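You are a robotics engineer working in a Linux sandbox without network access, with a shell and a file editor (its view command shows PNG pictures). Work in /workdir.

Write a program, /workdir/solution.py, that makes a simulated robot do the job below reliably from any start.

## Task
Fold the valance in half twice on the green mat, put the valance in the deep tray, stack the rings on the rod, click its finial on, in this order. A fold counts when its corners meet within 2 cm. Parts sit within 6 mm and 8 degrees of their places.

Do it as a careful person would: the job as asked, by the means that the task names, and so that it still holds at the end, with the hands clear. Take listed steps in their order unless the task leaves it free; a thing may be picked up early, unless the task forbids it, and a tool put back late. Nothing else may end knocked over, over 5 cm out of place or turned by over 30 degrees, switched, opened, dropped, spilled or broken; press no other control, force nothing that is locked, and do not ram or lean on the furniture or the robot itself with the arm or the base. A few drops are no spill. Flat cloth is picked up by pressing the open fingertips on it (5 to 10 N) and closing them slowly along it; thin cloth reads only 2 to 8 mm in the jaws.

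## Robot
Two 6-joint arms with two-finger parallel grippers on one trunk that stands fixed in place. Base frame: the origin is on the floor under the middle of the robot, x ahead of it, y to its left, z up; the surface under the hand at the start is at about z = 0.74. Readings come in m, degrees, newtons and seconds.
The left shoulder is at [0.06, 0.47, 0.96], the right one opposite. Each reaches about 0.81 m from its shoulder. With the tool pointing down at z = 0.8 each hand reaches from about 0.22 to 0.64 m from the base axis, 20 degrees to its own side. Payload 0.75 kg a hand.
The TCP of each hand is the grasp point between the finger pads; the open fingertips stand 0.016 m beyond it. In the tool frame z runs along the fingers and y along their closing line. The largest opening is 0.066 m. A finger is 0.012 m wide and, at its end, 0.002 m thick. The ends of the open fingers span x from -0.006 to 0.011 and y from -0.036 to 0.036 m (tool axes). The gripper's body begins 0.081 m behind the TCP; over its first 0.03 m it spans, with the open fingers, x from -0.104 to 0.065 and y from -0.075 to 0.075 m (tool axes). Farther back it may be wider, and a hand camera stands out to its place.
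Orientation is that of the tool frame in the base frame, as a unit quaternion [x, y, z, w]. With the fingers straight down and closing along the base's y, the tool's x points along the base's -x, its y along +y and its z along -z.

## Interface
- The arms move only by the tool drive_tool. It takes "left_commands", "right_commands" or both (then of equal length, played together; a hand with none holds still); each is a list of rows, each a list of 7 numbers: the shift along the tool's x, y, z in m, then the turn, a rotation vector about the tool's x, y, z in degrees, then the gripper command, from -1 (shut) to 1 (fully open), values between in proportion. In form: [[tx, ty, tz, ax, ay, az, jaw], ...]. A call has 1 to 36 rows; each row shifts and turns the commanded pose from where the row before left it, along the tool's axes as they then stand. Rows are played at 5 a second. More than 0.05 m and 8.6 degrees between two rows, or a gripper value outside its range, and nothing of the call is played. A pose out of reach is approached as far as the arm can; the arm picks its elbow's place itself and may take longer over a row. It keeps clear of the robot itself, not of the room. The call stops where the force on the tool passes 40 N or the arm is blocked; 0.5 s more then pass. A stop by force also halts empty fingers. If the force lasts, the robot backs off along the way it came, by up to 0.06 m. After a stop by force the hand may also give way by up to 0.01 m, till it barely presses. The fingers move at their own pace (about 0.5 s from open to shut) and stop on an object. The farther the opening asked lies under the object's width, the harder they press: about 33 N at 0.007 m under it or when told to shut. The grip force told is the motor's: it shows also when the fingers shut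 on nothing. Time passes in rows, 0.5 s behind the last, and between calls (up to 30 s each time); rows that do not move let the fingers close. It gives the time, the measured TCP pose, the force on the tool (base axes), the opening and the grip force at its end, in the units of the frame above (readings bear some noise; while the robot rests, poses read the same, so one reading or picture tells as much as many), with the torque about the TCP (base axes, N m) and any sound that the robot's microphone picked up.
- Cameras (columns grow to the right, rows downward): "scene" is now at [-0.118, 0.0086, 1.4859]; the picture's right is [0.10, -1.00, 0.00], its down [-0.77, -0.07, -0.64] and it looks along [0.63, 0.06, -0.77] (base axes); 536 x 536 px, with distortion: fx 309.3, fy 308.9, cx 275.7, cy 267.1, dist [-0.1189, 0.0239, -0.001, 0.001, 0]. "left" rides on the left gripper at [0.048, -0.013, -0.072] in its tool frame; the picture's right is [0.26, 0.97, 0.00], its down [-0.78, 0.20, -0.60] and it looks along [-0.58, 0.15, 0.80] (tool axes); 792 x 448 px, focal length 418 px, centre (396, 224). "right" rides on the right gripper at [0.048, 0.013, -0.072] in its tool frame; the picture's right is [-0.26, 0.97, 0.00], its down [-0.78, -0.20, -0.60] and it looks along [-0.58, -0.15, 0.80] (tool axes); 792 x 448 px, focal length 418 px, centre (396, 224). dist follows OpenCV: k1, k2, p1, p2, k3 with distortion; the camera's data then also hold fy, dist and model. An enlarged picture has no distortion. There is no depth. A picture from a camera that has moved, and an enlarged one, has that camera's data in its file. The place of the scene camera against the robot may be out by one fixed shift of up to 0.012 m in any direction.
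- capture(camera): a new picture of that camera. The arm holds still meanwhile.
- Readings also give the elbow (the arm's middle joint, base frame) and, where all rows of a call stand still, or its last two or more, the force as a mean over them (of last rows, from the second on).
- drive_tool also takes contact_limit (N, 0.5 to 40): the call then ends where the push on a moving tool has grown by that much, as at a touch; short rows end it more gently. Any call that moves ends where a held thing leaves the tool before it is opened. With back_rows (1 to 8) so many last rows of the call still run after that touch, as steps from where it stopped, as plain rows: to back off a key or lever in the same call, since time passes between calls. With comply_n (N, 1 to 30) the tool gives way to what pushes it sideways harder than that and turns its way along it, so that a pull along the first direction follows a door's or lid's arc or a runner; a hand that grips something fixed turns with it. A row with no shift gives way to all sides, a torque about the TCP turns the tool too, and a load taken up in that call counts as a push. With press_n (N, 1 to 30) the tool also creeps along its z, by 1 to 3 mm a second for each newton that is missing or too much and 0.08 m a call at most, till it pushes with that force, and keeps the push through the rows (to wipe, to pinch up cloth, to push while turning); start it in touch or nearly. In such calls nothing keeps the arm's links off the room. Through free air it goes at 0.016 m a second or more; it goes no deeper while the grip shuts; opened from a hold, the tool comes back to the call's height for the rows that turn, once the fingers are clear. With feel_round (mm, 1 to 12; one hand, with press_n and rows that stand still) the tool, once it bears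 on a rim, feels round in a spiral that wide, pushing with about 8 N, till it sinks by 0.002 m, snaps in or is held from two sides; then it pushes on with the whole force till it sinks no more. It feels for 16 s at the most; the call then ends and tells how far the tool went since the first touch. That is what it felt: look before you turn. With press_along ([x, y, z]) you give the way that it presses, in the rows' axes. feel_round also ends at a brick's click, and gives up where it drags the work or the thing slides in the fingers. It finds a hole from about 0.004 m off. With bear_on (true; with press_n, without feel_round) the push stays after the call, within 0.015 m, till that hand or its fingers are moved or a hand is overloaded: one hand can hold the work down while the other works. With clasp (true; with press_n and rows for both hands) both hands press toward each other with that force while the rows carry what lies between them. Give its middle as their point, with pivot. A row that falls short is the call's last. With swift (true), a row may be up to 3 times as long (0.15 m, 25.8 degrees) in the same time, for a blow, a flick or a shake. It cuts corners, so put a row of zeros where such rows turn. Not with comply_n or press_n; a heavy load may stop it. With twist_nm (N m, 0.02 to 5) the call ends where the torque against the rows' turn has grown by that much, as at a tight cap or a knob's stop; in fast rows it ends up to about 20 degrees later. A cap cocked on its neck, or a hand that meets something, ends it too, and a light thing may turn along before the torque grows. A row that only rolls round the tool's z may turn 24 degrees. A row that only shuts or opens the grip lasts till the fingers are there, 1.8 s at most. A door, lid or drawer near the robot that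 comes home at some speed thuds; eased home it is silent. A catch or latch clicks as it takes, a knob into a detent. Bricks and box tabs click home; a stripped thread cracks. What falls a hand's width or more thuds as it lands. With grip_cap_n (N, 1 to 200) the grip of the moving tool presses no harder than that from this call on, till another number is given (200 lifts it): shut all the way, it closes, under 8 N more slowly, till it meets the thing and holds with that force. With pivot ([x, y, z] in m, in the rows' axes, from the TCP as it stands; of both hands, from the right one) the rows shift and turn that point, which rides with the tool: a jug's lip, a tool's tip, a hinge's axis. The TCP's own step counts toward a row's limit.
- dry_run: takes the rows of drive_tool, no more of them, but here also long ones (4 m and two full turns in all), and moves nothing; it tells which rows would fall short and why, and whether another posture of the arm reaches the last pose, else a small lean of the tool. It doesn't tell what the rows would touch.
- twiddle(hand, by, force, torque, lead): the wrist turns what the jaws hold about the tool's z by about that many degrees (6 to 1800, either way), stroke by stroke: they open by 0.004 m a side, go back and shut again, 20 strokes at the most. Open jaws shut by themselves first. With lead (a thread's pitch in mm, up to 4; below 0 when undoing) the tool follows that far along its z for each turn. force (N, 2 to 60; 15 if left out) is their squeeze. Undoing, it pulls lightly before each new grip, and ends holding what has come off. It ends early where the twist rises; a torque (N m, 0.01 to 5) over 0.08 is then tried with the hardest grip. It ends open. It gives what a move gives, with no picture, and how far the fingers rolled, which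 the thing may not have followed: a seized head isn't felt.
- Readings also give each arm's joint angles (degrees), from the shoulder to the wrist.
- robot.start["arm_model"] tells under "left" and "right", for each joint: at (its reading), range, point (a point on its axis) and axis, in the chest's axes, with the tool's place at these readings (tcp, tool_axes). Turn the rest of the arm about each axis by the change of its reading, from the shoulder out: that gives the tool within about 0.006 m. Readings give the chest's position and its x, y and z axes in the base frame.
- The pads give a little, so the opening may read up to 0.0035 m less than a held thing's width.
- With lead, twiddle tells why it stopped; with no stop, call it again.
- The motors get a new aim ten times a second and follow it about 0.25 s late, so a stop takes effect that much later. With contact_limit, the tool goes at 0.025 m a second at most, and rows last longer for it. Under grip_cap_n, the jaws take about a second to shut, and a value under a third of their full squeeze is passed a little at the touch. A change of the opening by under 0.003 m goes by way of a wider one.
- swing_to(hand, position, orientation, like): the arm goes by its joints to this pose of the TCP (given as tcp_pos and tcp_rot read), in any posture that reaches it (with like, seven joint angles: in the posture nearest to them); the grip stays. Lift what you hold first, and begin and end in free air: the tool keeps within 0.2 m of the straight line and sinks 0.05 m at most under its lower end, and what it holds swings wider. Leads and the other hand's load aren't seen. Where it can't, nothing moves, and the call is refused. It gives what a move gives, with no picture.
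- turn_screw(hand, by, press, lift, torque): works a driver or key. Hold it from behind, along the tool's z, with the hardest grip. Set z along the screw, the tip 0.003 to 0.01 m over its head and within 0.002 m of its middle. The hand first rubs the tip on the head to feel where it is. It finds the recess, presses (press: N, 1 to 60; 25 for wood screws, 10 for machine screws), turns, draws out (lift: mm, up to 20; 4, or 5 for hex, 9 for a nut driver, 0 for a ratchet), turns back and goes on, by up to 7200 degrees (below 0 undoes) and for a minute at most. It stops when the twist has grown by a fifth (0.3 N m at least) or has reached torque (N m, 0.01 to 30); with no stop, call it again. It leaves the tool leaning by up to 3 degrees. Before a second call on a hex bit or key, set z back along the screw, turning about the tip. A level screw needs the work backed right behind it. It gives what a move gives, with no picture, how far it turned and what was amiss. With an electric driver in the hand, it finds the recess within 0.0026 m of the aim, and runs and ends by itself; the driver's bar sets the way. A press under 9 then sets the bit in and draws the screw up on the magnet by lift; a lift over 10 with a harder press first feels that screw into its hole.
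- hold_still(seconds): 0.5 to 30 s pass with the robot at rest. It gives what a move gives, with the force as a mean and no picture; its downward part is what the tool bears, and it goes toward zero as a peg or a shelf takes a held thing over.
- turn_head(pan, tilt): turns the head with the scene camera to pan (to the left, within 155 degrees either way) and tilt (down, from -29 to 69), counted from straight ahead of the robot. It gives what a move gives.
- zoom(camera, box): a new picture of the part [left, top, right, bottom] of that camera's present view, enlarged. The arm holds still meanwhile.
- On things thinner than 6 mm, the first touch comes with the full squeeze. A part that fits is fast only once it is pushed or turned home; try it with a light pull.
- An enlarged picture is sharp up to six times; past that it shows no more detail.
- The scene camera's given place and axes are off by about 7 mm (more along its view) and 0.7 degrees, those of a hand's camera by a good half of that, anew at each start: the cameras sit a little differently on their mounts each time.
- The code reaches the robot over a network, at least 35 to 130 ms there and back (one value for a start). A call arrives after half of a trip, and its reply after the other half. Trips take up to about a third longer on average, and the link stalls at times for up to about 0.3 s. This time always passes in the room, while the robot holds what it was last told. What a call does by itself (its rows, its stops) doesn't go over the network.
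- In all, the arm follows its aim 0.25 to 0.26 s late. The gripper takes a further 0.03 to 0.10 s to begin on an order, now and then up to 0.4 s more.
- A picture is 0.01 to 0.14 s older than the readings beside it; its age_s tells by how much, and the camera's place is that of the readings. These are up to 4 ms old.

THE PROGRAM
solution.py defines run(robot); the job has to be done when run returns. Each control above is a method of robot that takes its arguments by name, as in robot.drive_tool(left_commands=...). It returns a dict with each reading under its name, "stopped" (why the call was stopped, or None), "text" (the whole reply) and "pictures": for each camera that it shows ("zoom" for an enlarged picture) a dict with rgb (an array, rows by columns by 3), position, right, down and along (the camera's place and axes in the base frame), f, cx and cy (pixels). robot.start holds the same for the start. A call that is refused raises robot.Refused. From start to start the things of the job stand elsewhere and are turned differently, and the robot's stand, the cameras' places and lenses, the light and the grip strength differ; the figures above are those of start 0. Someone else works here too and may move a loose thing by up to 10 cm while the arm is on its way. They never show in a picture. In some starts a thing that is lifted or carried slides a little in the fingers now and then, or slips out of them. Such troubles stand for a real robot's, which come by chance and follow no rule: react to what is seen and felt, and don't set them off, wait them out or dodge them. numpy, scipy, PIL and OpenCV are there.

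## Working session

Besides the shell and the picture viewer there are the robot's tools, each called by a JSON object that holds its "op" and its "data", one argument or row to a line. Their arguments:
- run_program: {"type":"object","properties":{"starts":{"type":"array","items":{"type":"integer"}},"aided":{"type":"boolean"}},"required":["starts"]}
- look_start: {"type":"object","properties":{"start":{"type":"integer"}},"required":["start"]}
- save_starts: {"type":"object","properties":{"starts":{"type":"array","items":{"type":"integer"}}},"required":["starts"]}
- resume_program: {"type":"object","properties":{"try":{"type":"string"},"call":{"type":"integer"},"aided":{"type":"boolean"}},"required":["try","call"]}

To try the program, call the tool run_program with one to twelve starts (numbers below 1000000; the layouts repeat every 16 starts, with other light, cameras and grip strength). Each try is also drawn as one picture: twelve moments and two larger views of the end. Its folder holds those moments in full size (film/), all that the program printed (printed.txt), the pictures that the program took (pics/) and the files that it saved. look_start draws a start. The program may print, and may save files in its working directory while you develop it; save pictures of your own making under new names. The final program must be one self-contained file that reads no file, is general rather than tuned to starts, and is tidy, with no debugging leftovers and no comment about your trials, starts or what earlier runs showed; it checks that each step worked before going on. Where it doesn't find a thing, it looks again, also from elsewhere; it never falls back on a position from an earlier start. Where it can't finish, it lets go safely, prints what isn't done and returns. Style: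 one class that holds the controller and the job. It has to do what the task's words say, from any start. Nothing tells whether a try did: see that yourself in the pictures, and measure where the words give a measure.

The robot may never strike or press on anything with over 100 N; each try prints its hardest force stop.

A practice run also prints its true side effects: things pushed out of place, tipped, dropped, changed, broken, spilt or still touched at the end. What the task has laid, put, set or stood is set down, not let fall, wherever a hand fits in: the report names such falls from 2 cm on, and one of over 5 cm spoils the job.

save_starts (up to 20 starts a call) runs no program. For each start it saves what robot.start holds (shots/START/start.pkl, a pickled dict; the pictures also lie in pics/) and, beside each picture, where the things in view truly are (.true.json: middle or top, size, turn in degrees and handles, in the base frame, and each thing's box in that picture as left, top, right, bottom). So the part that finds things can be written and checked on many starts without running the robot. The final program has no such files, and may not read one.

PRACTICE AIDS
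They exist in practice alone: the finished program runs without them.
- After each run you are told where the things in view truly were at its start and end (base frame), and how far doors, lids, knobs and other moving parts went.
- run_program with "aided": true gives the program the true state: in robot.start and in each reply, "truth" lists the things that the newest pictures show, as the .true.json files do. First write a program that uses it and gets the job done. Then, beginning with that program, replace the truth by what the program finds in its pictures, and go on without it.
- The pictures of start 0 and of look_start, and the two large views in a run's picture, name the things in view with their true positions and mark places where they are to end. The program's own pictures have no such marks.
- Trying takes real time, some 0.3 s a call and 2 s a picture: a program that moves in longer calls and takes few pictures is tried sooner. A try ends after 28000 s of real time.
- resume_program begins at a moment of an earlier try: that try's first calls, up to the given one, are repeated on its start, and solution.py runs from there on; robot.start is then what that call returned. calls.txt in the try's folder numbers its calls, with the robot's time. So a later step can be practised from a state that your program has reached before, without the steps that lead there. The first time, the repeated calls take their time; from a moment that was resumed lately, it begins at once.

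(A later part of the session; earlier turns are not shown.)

```bash
cd /workdir; cat src/10_geom.py src/20_cam.py src/30_arm.py
```

```text
    # ------------------------------------------------------------------ geometry

    @staticmethod
    def pose(position=(0, 0, 0), axes=np.eye(3)):
        pose = np.eye(4)
        pose[:3, :3], pose[:3, 3] = axes, position
        return pose

    @staticmethod
    def turn(vector):
        return cv2.Rodrigues(np.asarray(vector, float))[0]

    @staticmethod
    def turn_of(axes):
        return Rotation.from_matrix(axes).as_rotvec()

    @staticmethod
    def unit(vector):
        vector = np.asarray(vector, float)
        return vector / max(np.linalg.norm(vector), 1e-12)

    @staticmethod
    def at(point, height):
        """The point over the given one at this height above the mat."""
        return np.array([point[0], point[1], MAT_Z + height])

    @staticmethod
    def left_of(direction):
        return np.array([-direction[1], direction[0]])

    @staticmethod
    def heading(yaw):
        return np.array([np.cos(np.radians(yaw)), np.sin(np.radians(yaw))])

    @staticmethod
    def yaw_of(direction):
        return np.degrees(np.arctan2(direction[1], direction[0]))

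    def shifted(self, pose, shift):
        return self.pose(pose[:3, 3] + shift, pose[:3, :3])

    def between(self, first, second, part):
        turn = self.turn_of(second[:3, :3] @ first[:3, :3].T)
        return self.pose(first[:3, 3] + part * (second[:3, 3] - first[:3, 3]),
                         self.turn(part * turn) @ first[:3, :3])

    def apart(self, first, second):
        """Distance and angle in degrees between two poses."""
        return (np.linalg.norm(second[:3, 3] - first[:3, 3]),
                np.degrees(np.linalg.norm(self.turn_of(first[:3, :3].T @ second[:3, :3]))))

    def downward(self, position, yaw=0.0, lean=0.0, roll=0.0):
        """Fingers down, the hand camera looking along yaw; the fingertips lean that way and roll to the left of it."""
        return self.pose(position, Rotation.from_euler("ZXY", [yaw, roll, 180 - lean], degrees=True).as_matrix())

    # ------------------------------------------------------------------ cameras

    def camera_pose(self, picture):
        axes = np.stack([picture["right"], picture["down"], picture["along"]], axis=1)
        return self.pose(picture["position"], Rotation.from_matrix(axes).as_matrix())

    @staticmethod
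    def rays(view, pixels):
        """Directions of pixels in the camera's own axes."""
        pixels = np.asarray(pixels, float).reshape(-1, 2) + 0.5
        return np.c_[(pixels - (view["cx"], view["cy"])) / view["f"], np.ones(len(pixels))]

    @staticmethod
    def project(view, points):
        local = (np.asarray(points, float) - view["pose"][:3, 3]) @ view["pose"][:3, :3]
        depth = np.maximum(local[..., 2:], 1e-3)
        return local[..., :2] / depth * view["f"] + (view["cx"] - 0.5, view["cy"] - 0.5)

    def on_level(self, view, pixels, height):
        """Where the rays of pixels meet the level at this height above the mat."""
        rays = self.rays(view, pixels) @ view["pose"][:3, :3].T
        origin = view["pose"][:3, 3]
        return origin + rays * (MAT_Z + height - origin[2]) / np.minimum(rays[:, 2:], -1e-3)

    @staticmethod
    def colours(rgb):
        """Logarithms of red, green and blue as multiples of the mat's."""
        return cv2.split(np.log((cv2.GaussianBlur(rgb, (0, 0), 0.8) + 3) / (MAT_RGB + 3)))

    def is_mat(self, rgb):
        red, green, blue = self.colours(rgb)
        return (np.abs(red - green) < 0.24) & (np.abs(blue - green) < 0.2) & (green > -1.2)

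    def balanced(self, camera, rgb):
        """The picture without the camera's colour cast; at first the mat is taken to be its greenest bright part."""
        rgb = rgb.astype(np.float32)
        if camera not in self.gains:
            red, green, blue = self.colours(cv2.GaussianBlur(rgb, (0, 0), 2))
            bright = green > np.percentile(green, 90) - 0.9
            tint = np.stack([red - green, blue - green], axis=-1)[bright]
            greenest = tint[:, 0] + 0.25 * tint[:, 1]
            self.gains[camera] = MAT_RGB / np.median(rgb[bright][greenest < np.percentile(greenest, 15)], axis=0)
        clipped = rgb > 248
        mat = self.is_mat(rgb * self.gains[camera]) & ~clipped.any(axis=2)
        if mat.mean() > 0.05:
            self.gains[camera] = MAT_RGB / np.median(rgb[mat], axis=0)
        rgb *= self.gains[camera]
        return np.where(clipped, rgb.max(axis=2, keepdims=True), rgb)

    def grid_marks(self, view):
        """Rays to the middles of the mat's lines, and the normals of the planes that hold the lines."""
        inside = ndimage.binary_erosion(self.is_mat(view["rgb"]), iterations=5)
        if inside.sum() < 500:
            return np.zeros((0, 3)), np.zeros((0, 3))
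        level = np.log(view["rgb"].sum(axis=2) + 30)
        gx, gy, gxx, gxy, gyy = (ndimage.gaussian_filter(level, 1.6, order=order)
                                 for order in ((0, 1), (1, 0), (0, 2), (1, 1), (2, 0)))
        weight = np.hypot((gxx - gyy) / 2, gxy) * inside * (gxx + gyy < 0)
        angle = np.arctan2(-cv2.GaussianBlur(2 * gxy * weight, (0, 0), 3),
                           -cv2.GaussianBlur((gxx - gyy) * weight, (0, 0), 3)) / 2
        nx, ny = np.cos(angle), np.sin(angle)
        bend = gxx * nx * nx + 2 * gxy * nx * ny + gyy * ny * ny
        offset = -(gx * nx + gy * ny) / np.minimum(bend, -1e-9)
        crest = inside & (bend < -3 * np.median(np.abs(bend[inside]))) & (np.abs(offset) < 0.6)
        _, labels, stats, _ = cv2.connectedComponentsWithStats(crest.astype(np.uint8))
        crest &= (stats[:, 4] >= 10)[labels]
        rows, columns = np.nonzero(crest)
        pixels = np.c_[columns + (offset * nx)[crest], rows + (offset * ny)[crest]]
        rays = self.rays(view, pixels)
        normals = np.cross(rays, self.rays(view, pixels + np.c_[-ny[crest], nx[crest]]))
        return rays, normals / np.linalg.norm(normals, axis=1, keepdims=True)

    def level_by_grid(self, rays, normals, axes):
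        """Camera axes in which the mat's lines run along x and y."""
        for width in (0.12, 0.08, 0.05, 0.04, 0.03, 0.03):
            turned = normals @ axes.T
            along = np.eye(3)[(np.abs(turned[:, 1]) < np.abs(turned[:, 0])).astype(int)]
            miss = (turned * along).sum(axis=1)
            weight = ((rays @ axes.T)[:, 2] < -0.3) / (1 + (miss / width) ** 2) ** 2
            slope = np.cross(turned, along)
            step = np.linalg.solve(slope.T @ (slope * weight[:, None]) + 0.3 * np.eye(3), slope.T @ (weight * miss))
            axes = self.turn(-step) @ axes
        return axes

    def fit_grid(self, views, guess, rough):
        """The pose near the guess from which the views show the mat's grid, or None."""
        rays, normals = (np.vstack(part) for part in zip(*map(self.grid_marks, views)))
        if len(rays) < 300:
            return None
        axes = self.level_by_grid(rays, normals, guess[:3, :3]) if rough else guess[:3, :3]
        turned = np.abs(normals @ axes.T)[:, :2]
        keep = (turned.min(axis=1) < 0.12) & ((rays @ axes.T)[:, 2] < -0.35)
        rays, across = rays[keep], turned[keep].argmax(axis=1)
        if np.bincount(across, minlength=2).min() < 100:
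            return None
        each, sides = np.arange(len(rays)), np.eye(3)[across]
        down = rays @ axes.T
        spread = down[:, :2] / -down[:, 2:]
        heights = guess[2, 3] - MAT_Z + np.arange(-0.025, 0.025, 0.001)
        waves = np.exp(2j * np.pi / GRID * np.outer(heights, spread[each, across]) - (spread ** 2).sum(axis=1) / 2)
        sums = waves @ sides[:, :2]
        best = np.abs(sums).sum(axis=1).argmax()
        place = np.r_[-np.angle(sums[best]) * GRID / (2 * np.pi), heights[best]]
        for width in (8, 6, 4, 3, 2, 1.5, 1, 1):
            down = rays @ axes.T
            spread = down[:, :2] / -down[:, 2:]
            slant = spread[each, across]
            miss = (place[across] + place[2] * slant + GRID / 2) % GRID - GRID / 2
            pixel = place[2] * np.sqrt((1 + (spread ** 2).sum(axis=1)) * (1 + slant ** 2)) / views[0]["f"]
            weight = 1 / (pixel * (1 + (miss / width / np.maximum(0.001, 0.7 * pixel)) ** 2)) ** 2
            push = place[2] * (sides + np.outer(slant, UP)) / -down[:, 2:]
            slope = np.c_[np.cross(down, push), sides[:, :2], slant]
            normal = slope.T @ (slope * weight[:, None]) + 1e3 * np.eye(6)
            step = -np.linalg.solve(normal, slope.T @ (weight * miss))
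            axes, place = self.turn(step[:3]) @ axes, place + step[3:]
        doubt = np.sqrt(np.diag(np.linalg.inv(normal)))
        if np.mean(np.abs(miss) < 1.2 * pixel) < 0.9 or doubt[:3].max() > 0.002 or doubt[3:].max() > 0.0012:
            return None
        if self.phase is None:
            self.phase = guess[:2, 3] - place[:2]
        shift = (place[:2] + self.phase - guess[:2, 3] + GRID / 2) % GRID - GRID / 2
        return self.pose(self.at(guess[:2, 3] + shift, place[2]), axes)

    # ------------------------------------------------------------------ arm model

    def reading(self, hand):
        return self.pose(self.state[hand + "_tcp_pos"], Rotation.from_quat(self.state[hand + "_tcp_rot"]).as_matrix())

    def joints(self, hand, tool):
        """Axis of each joint, and a point on it, with the tool at this pose and the elbow up."""
        upper, fore, palm = self.links[hand]
        shoulder, wrist = self.shoulder[hand], tool[:3, 3] - palm * tool[:3, 2]
        span = min(np.linalg.norm(wrist - shoulder), upper + fore - 1e-4)
        out = self.unit(wrist - shoulder)
        hinge = self.unit(np.cross(UP, out))
        foot = (span ** 2 + upper ** 2 - fore ** 2) / (2 * span)
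        elbow = shoulder + foot * out + np.sqrt(max(upper ** 2 - foot ** 2, 0)) * np.cross(out, hinge)
        forearm = self.unit(wrist - elbow)
        return [(UP, shoulder), (hinge, shoulder), (hinge, elbow), (forearm, wrist),
                (self.unit(np.cross(forearm, tool[:3, 2])), wrist), (tool[:3, 2], wrist)]

    def arm_error(self, hand, joints, errors):
        """The motion that takes the tool from where it is read to where it is."""
        shoulder, elbow = joints[0][1], joints[2][1]
        tilt = self.turn([*errors[9:11], 0])
        motion = self.pose(shoulder - tilt @ shoulder + errors[6:9], tilt)
        stretch = {2: errors[11] * self.unit(elbow - shoulder), 3: errors[12] * joints[3][0]}
        for index, (axis, point) in enumerate(joints):
            turn = self.turn(axis * errors[index])
            motion = motion @ self.pose(point - turn @ point + stretch.get(index, 0), turn)
        return motion

    def true_pose(self, hand, read):
        return self.arm_error(hand, self.joints(hand, read), self.errors[hand]) @ read @ self.pose(TIP)

    def command_for(self, hand, pose):
        tool = read = pose @ self.pose(-TIP)
        for _ in range(4):
            read = np.linalg.inv(self.arm_error(hand, self.joints(hand, read), self.errors[hand])) @ tool
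        return read

    def where(self, hand):
        return self.true_pose(hand, self.reading(hand))

    def mounted(self, mount, errors):
        """The hand camera's true pose in the tool frame, from the one that is told."""
        return self.pose(mount[:3, 3] + errors[13:16], self.turn(errors[16:19]) @ mount[:3, :3])

    def fit_arm(self, hand):
        """Joint offsets, link lengths and camera mount that explain all that the hand camera has seen."""
        usual = np.repeat([0.03, 0.06, 0.008, 0.005, 0.001, 0.005, 0.007], [3, 3, 3, 2, 2, 3, 3])

        def misses(errors):
            parts = [errors / usual]
            for read, joints, mount, seen in self.sightings[hand]:
                camera = self.arm_error(hand, joints, errors) @ read @ self.mounted(mount, errors)
                parts += [(camera[:3, 3] - seen[:3, 3]) / 0.0004,
                          cv2.Rodrigues(camera[:3, :3] @ seen[:3, :3].T)[0].ravel() / 0.0015]
            if hand in self.tip_pixels:
                view, pixels = self.tip_pixels[hand]
                camera = dict(view, pose=self.mounted(view["mount"], errors))
                parts.append((self.project(camera, self.tip_corners(hand)) - pixels).ravel() / 2)
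            return np.concatenate(parts)

        wanted = self.command_for(hand, self.goal[hand])
        self.errors[hand] = least_squares(misses, self.errors[hand], x_scale=usual, loss="soft_l1", f_scale=2,
                                          max_nfev=15).x
        self.goal[hand] = self.true_pose(hand, wanted)

    @staticmethod
    def tip_corners(hand):
        """The four inner corners of the open fingertips in the tool frame."""
        side = (MAX_GAP / 2 + 0.0006) * (1 if hand == "left" else -1)
        return TIP + [(0.0048, -side, 0), (-0.0048, -side, 0), (0.0048, side, 0), (-0.0048, side, 0)]

    def find_tips(self, hand, views):
        """Find the open fingertips: what stays dark in views of different backgrounds."""
        rgb = np.array([cv2.GaussianBlur(view["rgb"], (0, 0), 0.7) for view in views], np.float32)
        green = np.sort(rgb[..., 1] - 0.5 * rgb[..., 0], axis=0)[-2]
        dark = green < 0.55 * np.median(green[:60])
        flip = 1 if hand == "left" else -1
        expected = self.project(dict(views[0], pose=self.mounted(views[0]["mount"], self.errors[hand])),
                                self.tip_corners(hand))
        rows, columns = np.nonzero(ndimage.binary_opening(dark))
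        points, pixels = np.c_[columns, rows], []
        for near, way in zip(expected, ((1, -1), (1, 0.25), (-0.3, -1), (-1, -0.15))):
            close = points[np.abs(points - near).max(axis=1) < 55]
            if not len(close):
                return
            score = close @ (way[0] * flip, way[1])
            pixels.append(close[score > score.max() - 0.7].mean(axis=0))
        if np.abs(pixels - expected).max() < 45:
            self.tip_pixels[hand] = ({key: views[0][key] for key in ("f", "cx", "cy", "mount")}, np.array(pixels))
```

```bash
cd /workdir; cat src/40_move.py src/50_look.py src/55_find.py
```

```text
    # ------------------------------------------------------------------ moving

    def joint_change(self, joints, start, end):
        """The small turns of the joints that take the tool from start to end."""
        columns = [np.r_[np.cross(axis, start[:3, 3] - point), axis] for axis, point in joints]
        motion = np.r_[end[:3, 3] - start[:3, 3], self.turn_of(end[:3, :3] @ start[:3, :3].T)]
        return np.linalg.lstsq(np.transpose(columns), motion, rcond=3e-3)[0]

    @staticmethod
    def slack(joints):
        """How far each joint rests from its command after turning forward, and after turning back."""
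        weight = joints[5][1] + 0.1 * joints[5][0]
        arm, forearm = (np.linalg.norm((weight - joints[index][1])[:2]) for index in (1, 2))
        sag = [0, min(2.8 * arm - 0.24, 1.2), np.clip(7.7 * forearm - 1.5, 0.4, 1.4), 0, 0, 0.05]
        friction = [np.interp(arm, (0.35, 0.6), (0.35, 0.15)), min(0.1 + 1.3 * arm, 0.78), 0.5, 0.2, 0.18, 0.35]
        return np.radians(np.subtract(sag, friction)), np.radians(np.add(sag, friction))

    def commands(self, hand, poses, insist):
        """Commands that lead the poses by as much as the joints will stay behind."""
        last, command, commands = self.reading(hand), self.command[hand], []
        lag = self.joint_change(self.joints(hand, last), command, last)
        for pose in poses:
            if pose is not None:
                wanted = self.command_for(hand, pose)
                joints = self.joints(hand, wanted)
                low, high = self.slack(joints)
                if insist:
                    low, high = np.minimum(low, lag), np.maximum(high, lag)
                lag = np.clip(lag - 8 * self.joint_change(joints, last, wanted), low, high)
                led = self.arm_error(hand, joints, np.r_[-lag, np.zeros(13)]) @ wanted
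                length, angle = self.apart(command, led)
                last, command = wanted, self.between(command, led, 1 / max(1, length / 0.049, angle / 8.4))
            commands.append(command)
        return commands

    def row(self, start, end, gap):
        shift = start[:3, :3].T @ (end[:3, 3] - start[:3, 3])
        turn = np.degrees(self.turn_of(start[:3, :3].T @ end[:3, :3]))
        return [float(value) for value in (*shift, *turn, np.clip(2 * gap / MAX_GAP - 1, -1, 1))]

    def play(self, steps, insist=False, **options):
        """Play one call of (pose, gap) steps for each hand named; no pose holds still.  True if it ran to its end."""
        rows, ends = {}, {}
        for hand, own in steps.items():
            poses, gaps = zip(*own)
            commands = [self.command[hand]] + self.commands(hand, poses, insist)
            rows[hand + "_commands"] = [self.row(*step) for step in zip(commands, commands[1:], gaps)]
            ends[hand] = commands[-1]
        self.state = self.robot.drive_tool(**rows, **options)
        whole = not self.state["stopped"] and "out of reach" not in self.state["text"]
        for hand, own in steps.items():
            self.gap[hand] = own[-1][1]
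            if whole and "press_n" not in options:
                self.command[hand] = ends[hand]
                self.goal[hand] = ([self.goal[hand]] + [pose for pose, _ in own if pose is not None])[-1]
            else:
                self.command[hand], self.goal[hand] = self.reading(hand), self.where(hand)
                self.adrift.add(hand)
        return whole

    def move(self, paths, speed=0.2, gap=None, rest=0, **options):
        """Take the hands together through their lists of poses, the jaws going to gap on the way."""
        poses = {hand: [self.goal[hand]] + (path if isinstance(path, list) else [path]) for hand, path in paths.items()}
        steps = {hand: [] for hand in paths}
        for leg in range(len(next(iter(poses.values()))) - 1):
            length, angle = np.max([self.apart(*own[leg:leg + 2]) for own in poses.values()], axis=0)
            count = int(np.ceil(max(1, angle / 7.5, 5 * length / speed) - 1e-3))
            for hand, own in poses.items():
                steps[hand] += [(self.between(own[leg], own[leg + 1], (index + 1) / count),
                                 self.gap[hand] if gap is None else gap) for index in range(count)]
        steps = {hand: own + own[-1:] * rest for hand, own in steps.items()}
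        for first in range(0, len(next(iter(steps.values()))), 36):
            if not self.play({hand: own[first:first + 36] for hand, own in steps.items()}, **options):
                return False
        return True

    def settle(self, hands, within=0.001, tries=3):
        """Take out what the joints' friction has left between the hands and their goals."""
        for _ in range(tries):
            off = [hand for hand in hands if self.apart(self.where(hand), self.goal[hand])[0] > within]
            if not off:
                break
            self.play({hand: [(self.goal[hand], self.gap[hand])] for hand in off}, insist=True)

    def grip(self, hands, gap, rows=1, **options):
        """Bring the jaws to this gap, evenly over so many rows."""
        return self.play({hand: [(None, own) for own in np.linspace(self.gap[hand], gap, rows + 1)[1:]]
                          for hand in hands}, **options)

    def anchor(self, hand):
        """After a stop the robot's command isn't known exactly; in free air, set it anew."""
        if hand in self.adrift:
            command = self.command_for(hand, self.goal[hand])
            self.state = self.robot.swing_to(hand=hand, position=command[:3, 3].tolist(),
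                                             orientation=Rotation.from_matrix(command[:3, :3]).as_quat().tolist(),
                                             like=list(map(float, self.state[hand + "_joint angles"])))
            self.command[hand] = command
            self.adrift.remove(hand)

    def can_reach(self, hand, poses):
        commands = [self.command[hand]] + [self.command_for(hand, pose) for pose in poses]
        rows = [self.row(*step, self.gap[hand]) for step in zip(commands, commands[1:])]
        return "every row is in reach" in self.robot.dry_run(**{hand + "_commands": rows})


    def bearing(self, hand, place):
        return self.yaw_of(place[:2] - self.shoulder[hand][:2])

    def wrist_span(self, hand, pose):
        return np.linalg.norm(pose[:3, 3] - (self.links[hand][2] + TIP[2]) * pose[:3, 2] - self.shoulder[hand])

    def reachable(self, hand, pose, axis=None):
        """The pose, leaning about a level axis by as much as the arm needs to reach it; near the trunk, only sideways."""
        if axis is None:
            outward = (pose[:3, 3] - self.shoulder[hand]) * (np.clip(10 * pose[0, 3] - 3, 0, 1), 1, 0)
            axis = self.unit(np.cross(outward, UP))
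        for lean in np.radians(np.arange(0, 65, 1)):
            leaning = self.pose(pose[:3, 3], self.turn(lean * axis) @ pose[:3, :3])
            forearm = self.joints(hand, leaning @ self.pose(-TIP))[3][0]
            if self.wrist_span(hand, leaning) <= REACH and forearm @ leaning[:3, 2] > np.cos(WRIST_BEND):
                break
        return leaning

    def travel(self, poses, gap=None):
        """Go through free air to these poses, turning each wrist the way round that its range allows."""
        paths = {}
        for hand, pose in poses.items():
            ends = self.goal[hand], pose
            twists = [(self.yaw_of(-end[:, 0]) - self.bearing(hand, end[:3, 3]) + 180) % 360 - 180 for end in ends]
            middle = self.between(*ends, 0.5)
            if abs(twists[1] - twists[0]) > 60:
                middle = self.downward(middle[:3, 3], self.bearing(hand, middle[:3, 3]) + np.mean(twists))
            paths[hand] = [self.reachable(hand, middle), pose]
        self.move(paths, speed=0.25, gap=gap)
        for hand in poses:
            self.anchor(hand)

    def rest_pose(self, hand):
        side = 1 if hand == "left" else -1
        return self.downward(self.at((0.24, 0.44 * side), 0.3), -15 * side)

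    def park(self, *hands):
        self.travel({hand: self.rest_pose(hand) for hand in hands})
    # ------------------------------------------------------------------ looking

    def hand_view(self, hand, learn=True):
        """A picture of a hand's camera with its true pose; the grid in it improves the arm's model."""
        picture = self.robot.capture(camera=hand)["pictures"][hand]
        read, told = self.reading(hand), self.camera_pose(picture)
        mount, joints = np.linalg.inv(read) @ told, self.joints(hand, read)
        guess = self.arm_error(hand, joints, self.errors[hand]) @ read @ self.mounted(mount, self.errors[hand])
        view = dict(picture, rgb=self.balanced(hand, picture["rgb"]), mount=mount, pose=guess)
        seen = self.fit_grid([view], guess, rough=len(self.sightings[hand]) < 2)
        if seen is not None:
            view["pose"] = seen
            if learn:
                self.sightings[hand].append((read, joints, mount, seen))
                self.fit_arm(hand)
        return view

    def scene_view(self, centre, size):
        """An enlarged picture of the scene camera that is about size wide at centre."""
        head = self.head
        local = (centre - head["pose"][:3, 3]) @ head["pose"][:3, :3]
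        lens = np.array([[head["f"], 0, head["cx"]], [0, head.get("fy", head["f"]), head["cy"]], [0, 0, 1]])
        middle = cv2.projectPoints(local[None], np.zeros(3), np.zeros(3), lens, head.get("dist"))[0].ravel()
        limits = np.array(head["rgb"].shape[1::-1])
        half = np.clip(size / 2 * head["f"] / local[2], limits.min() / 12, limits.min() / 2)
        middle = np.clip(middle, half, limits - half)
        box = [int(round(value)) for value in (*(middle - half), *(middle + half))]
        picture = self.robot.zoom(camera="scene", box=box)["pictures"]["zoom"]
        return dict(picture, rgb=self.balanced("scene", picture["rgb"]), pose=self.camera_pose(picture) @ self.scene_error)

    def top_view(self, view, centre, size, height=0.0, pixel=0.001):
        """The view redrawn from above, and the place on the mat of each of its pixels."""
        steps = (np.arange(round(size / pixel)) + 0.5) * pixel - size / 2
        places = np.stack(np.meshgrid(centre[0] - steps, centre[1] - steps, indexing="ij"), axis=-1)
        pixels = self.project(view, np.dstack([places, np.full(places.shape[:2], MAT_Z + height)])).astype(np.float32)
        return cv2.remap(view["rgb"], pixels[..., 0], pixels[..., 1], cv2.INTER_LINEAR), places

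    def calibrate(self):
        """Show each hand camera the mat from several poses, then set the scene camera right."""
        self.head = dict(self.robot.start["pictures"]["scene"])
        self.head["pose"] = self.camera_pose(self.head)
        views = {hand: [] for hand in HANDS}
        for hand in HANDS:
            self.anchor(hand)
        for x, y, height, yaw, lean in ((0.34, 0.18, 0.19, 10, 0), (0.56, 0.17, 0.15, -25, 25), (0.56, 0.3, 0.16, -70, 0),
                                        (0.42, 0.4, 0.15, -110, 0), (0.3, 0.3, 0.15, -45, -12)):
            self.move({hand: self.downward(self.at((x, y * side), height), yaw * side, lean)
                       for hand, side in zip(HANDS, (1, -1))}, gap=MAX_GAP, rest=1)
            for hand in HANDS:
                views[hand].append(self.hand_view(hand))
        for hand in HANDS:
            self.find_tips(hand, views[hand])
            self.fit_arm(hand)
        self.move({hand: self.rest_pose(hand) for hand in HANDS})
        views = [self.scene_view(self.at(centre, 0), 0.5) for centre in ((0.5, 0.3), (0.55, -0.15))]
        seen = self.fit_grid(views, views[0]["pose"], rough=False)
        self.scene_error = np.linalg.inv(views[0]["pose"]) @ seen


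    # ------------------------------------------------------------------ finding the valance

    @staticmethod
    def disc(radius):
        return cv2.getStructuringElement(cv2.MORPH_ELLIPSE, (2 * int(radius) + 1,) * 2)

    def cloth_mask(self, rgb):
        """The valance in a top view: blue checks and the pale ones next to them."""
        red, green, blue = np.exp(self.colours(rgb))
        checks = ndimage.binary_opening((blue > 1.22 * red) & (blue > 1.22 * green), iterations=2)
        mask = (green ** 2 < 0.8 * red * blue) & (blue > 0.68 * red) & ((blue > 0.7) | (blue > 1.3 * red))
        mask &= ndimage.distance_transform_edt(~checks) < 24
        labels, count = ndimage.label(ndimage.binary_opening(ndimage.binary_fill_holes(mask)))
        if not count or checks.sum() < 300:
            return None
        return labels == 1 + np.argmax(ndimage.sum(checks, labels, np.arange(count) + 1))

    def see_cloth(self, centre, size, height=0.003):
        """The valance's outline, counterclockwise; if it isn't wholly within size of centre, look wider."""
        for centre, size in ((centre, size), ((0.5, 0.0), 1.1)):
            view = self.scene_view(self.at(centre, 0), size)
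            rgb, places = self.top_view(view, centre, size, height)
            mask = self.cloth_mask(rgb)
            if mask is not None and not (mask[[0, -1]].any() or mask[:, [0, -1]].any()):
                break
        if mask is None:
            raise Failed("the valance is not in view")
        self.cloth_view = view
        contour = max(cv2.findContours(mask.astype(np.uint8), cv2.RETR_EXTERNAL, cv2.CHAIN_APPROX_NONE)[0], key=len)
        return places[contour[:, 0, 1], contour[:, 0, 0]]

    def extreme(self, outline, direction):
        """The tip of an outline in this direction."""
        score = outline @ self.unit(direction)
        return outline[score > score.max() - 0.0015].mean(axis=0) + 0.001 * self.unit(direction)

    def corners(self, outline):
        """Near right, far right, far left and near left corner of an outline that is roughly a rectangle."""
        ahead = self.heading((cv2.minAreaRect(np.float32(outline))[2] + 45) % 90 - 45)
        return np.array([self.extreme(outline, x * ahead + y * self.left_of(ahead))
                         for x, y in ((-1, -1), (1, -1), (1, 1), (-1, 1))])

    def misfit(self, outline, size):
        """By how much the outline's sides differ at most from those of a rectangle of this size, and the part of its area."""
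        corners = self.corners(outline)
        sides = np.linalg.norm(np.roll(corners, -1, axis=0) - corners, axis=1)
        return np.abs(sides - np.tile(size, 2)).max(), cv2.contourArea(np.float32(outline)) / np.prod(size)

    def along(self, outline, corner, way, distance):
        """The point at this distance from a corner along the outline, counterclockwise or not, and the way inward there."""
        line = np.roll(outline, -np.linalg.norm(outline - corner, axis=1).argmin(), axis=0)
        line = np.roll(line[::-1], 1, axis=0) if way < 0 else line
        line = ndimage.gaussian_filter1d(line[:len(line) // 2], 8, axis=0, mode="nearest")
        line[0] = corner
        lengths = np.r_[0, np.cumsum(np.linalg.norm(np.diff(line, axis=0), axis=1))]
        before, point, after = np.transpose([np.interp(distance + np.array([-0.03, 0, 0.03]), lengths, part) for part in line.T])
        return point, way * self.left_of(self.unit(after - before))

    def flap_holds(self, outline):
        """Where to pinch both ends of a short edge whose one corner is folded over, as (point, closing direction), or None."""
        hull = cv2.convexHull(np.float32(outline))[:, 0].astype(float)
        spans = np.linalg.norm(hull[:, None] - hull, axis=2)
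        free, opposite = sorted(hull[list(np.unravel_index(spans.argmax(), spans.shape))], key=lambda end: end[1])
        beside = self.left_of(opposite - free)
        crease_end, other_crease = self.extreme(outline, -beside), self.extreme(outline, beside)
        crease_start = self.extreme(outline, self.left_of(free - crease_end))
        short, long = RUMPLED * VALANCE[::-1] - np.linalg.norm([crease_start - free, crease_end - opposite], axis=1)
        crease = np.linalg.norm(crease_end - crease_start)
        if min(short, long) < 0.08 or abs(np.hypot(short, long) - crease) > 0.04:
            return None
        way, foot = self.unit(crease_end - crease_start), (crease ** 2 + short ** 2 - long ** 2) / (2 * crease)
        tip = crease_start + foot * way + np.sqrt(short ** 2 - foot ** 2) * self.left_of(way)
        holds = {}
        for hand, corner, ends, (inset, margin) in (("left", tip, (crease_end, crease_start), (0.032, 0.023)),
                                                    ("right", free, (other_crease, crease_start), (0.024, 0.028))):
            lengthwise, crosswise = (self.unit(end - corner) for end in ends)
            holds[hand] = (corner + inset * lengthwise + margin * crosswise, lengthwise)
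        return holds

    def checks(self, corner, yaw, low, high, height):
        """The cloth's checks as last seen, from low to high millimetres inside the near left corner."""
        ahead, steps = self.heading(yaw), np.arange(low, high) / 1000
        places = corner + steps[:, None, None] * ahead - steps[:, None] * self.left_of(ahead)
        pixels = np.float32(self.project(self.cloth_view, np.dstack([places, np.full(places.shape[:2], MAT_Z + height)])))
        red, _, blue = self.colours(cv2.remap(self.cloth_view["rgb"], pixels[..., 0], pixels[..., 1], cv2.INTER_LINEAR))
        return blue - red

    def learn_corner(self, outline):
        """Note how the checks lie at the flat valance's near left corner, which stays on top in both folds."""
        corners = self.corners(outline)
        self.corner_checks = self.checks(corners[3], self.yaw_of(corners[2] - corners[3]), 3, 45, 0.002)

    def bare_strip(self, edge, ahead):
        """How far the top layer's near edge lies behind this point of the outline, by its checks."""
        scores = cv2.matchTemplate(self.checks(edge + 0.035 * self.left_of(ahead), self.yaw_of(ahead), 1, 66, 0.004),
                                   self.corner_checks, cv2.TM_CCOEFF_NORMED)
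        return (cv2.minMaxLoc(scores)[3][1] - 2) / 1000

    def top_corner(self, outline, size, height):
        """Find the top layer's near left corner by its checks; its size tells one repeat of them from the next.

        Gives the likeness, the place, the ways inward from the near and left edges, and how far inside those it lies.
        """
        corners = self.corners(outline)
        yaw = self.yaw_of(corners[2] - corners[3])
        ways = np.array([self.heading(yaw), self.heading(yaw - 90)])
        bound = (outline[np.linalg.norm(outline - corners[3], axis=1) < 0.022] @ ways.T).min(axis=0) @ ways
        expected = (np.diag(ways @ corners[[2, 0]].T) - size) @ ways
        steps, matches = np.stack(np.mgrid[-3:28, -3:28], axis=-1).reshape(-1, 2) / 1000, []
        for own in yaw + np.arange(-12, 13, 3):
            scores = cv2.matchTemplate(self.checks(bound, own, 0, 72, height), self.corner_checks, cv2.TM_CCOEFF_NORMED).ravel()
            places = bound + steps @ np.array([self.heading(own), self.heading(own - 90)])
            ranks = scores - 3 * np.linalg.norm(places - expected, axis=1)
            matches.append((ranks.max(), scores[ranks.argmax()], places[ranks.argmax()]))
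        _, score, place = max(matches, key=lambda match: match[0])
        return score, place, ways, ways @ (place - bound)
```

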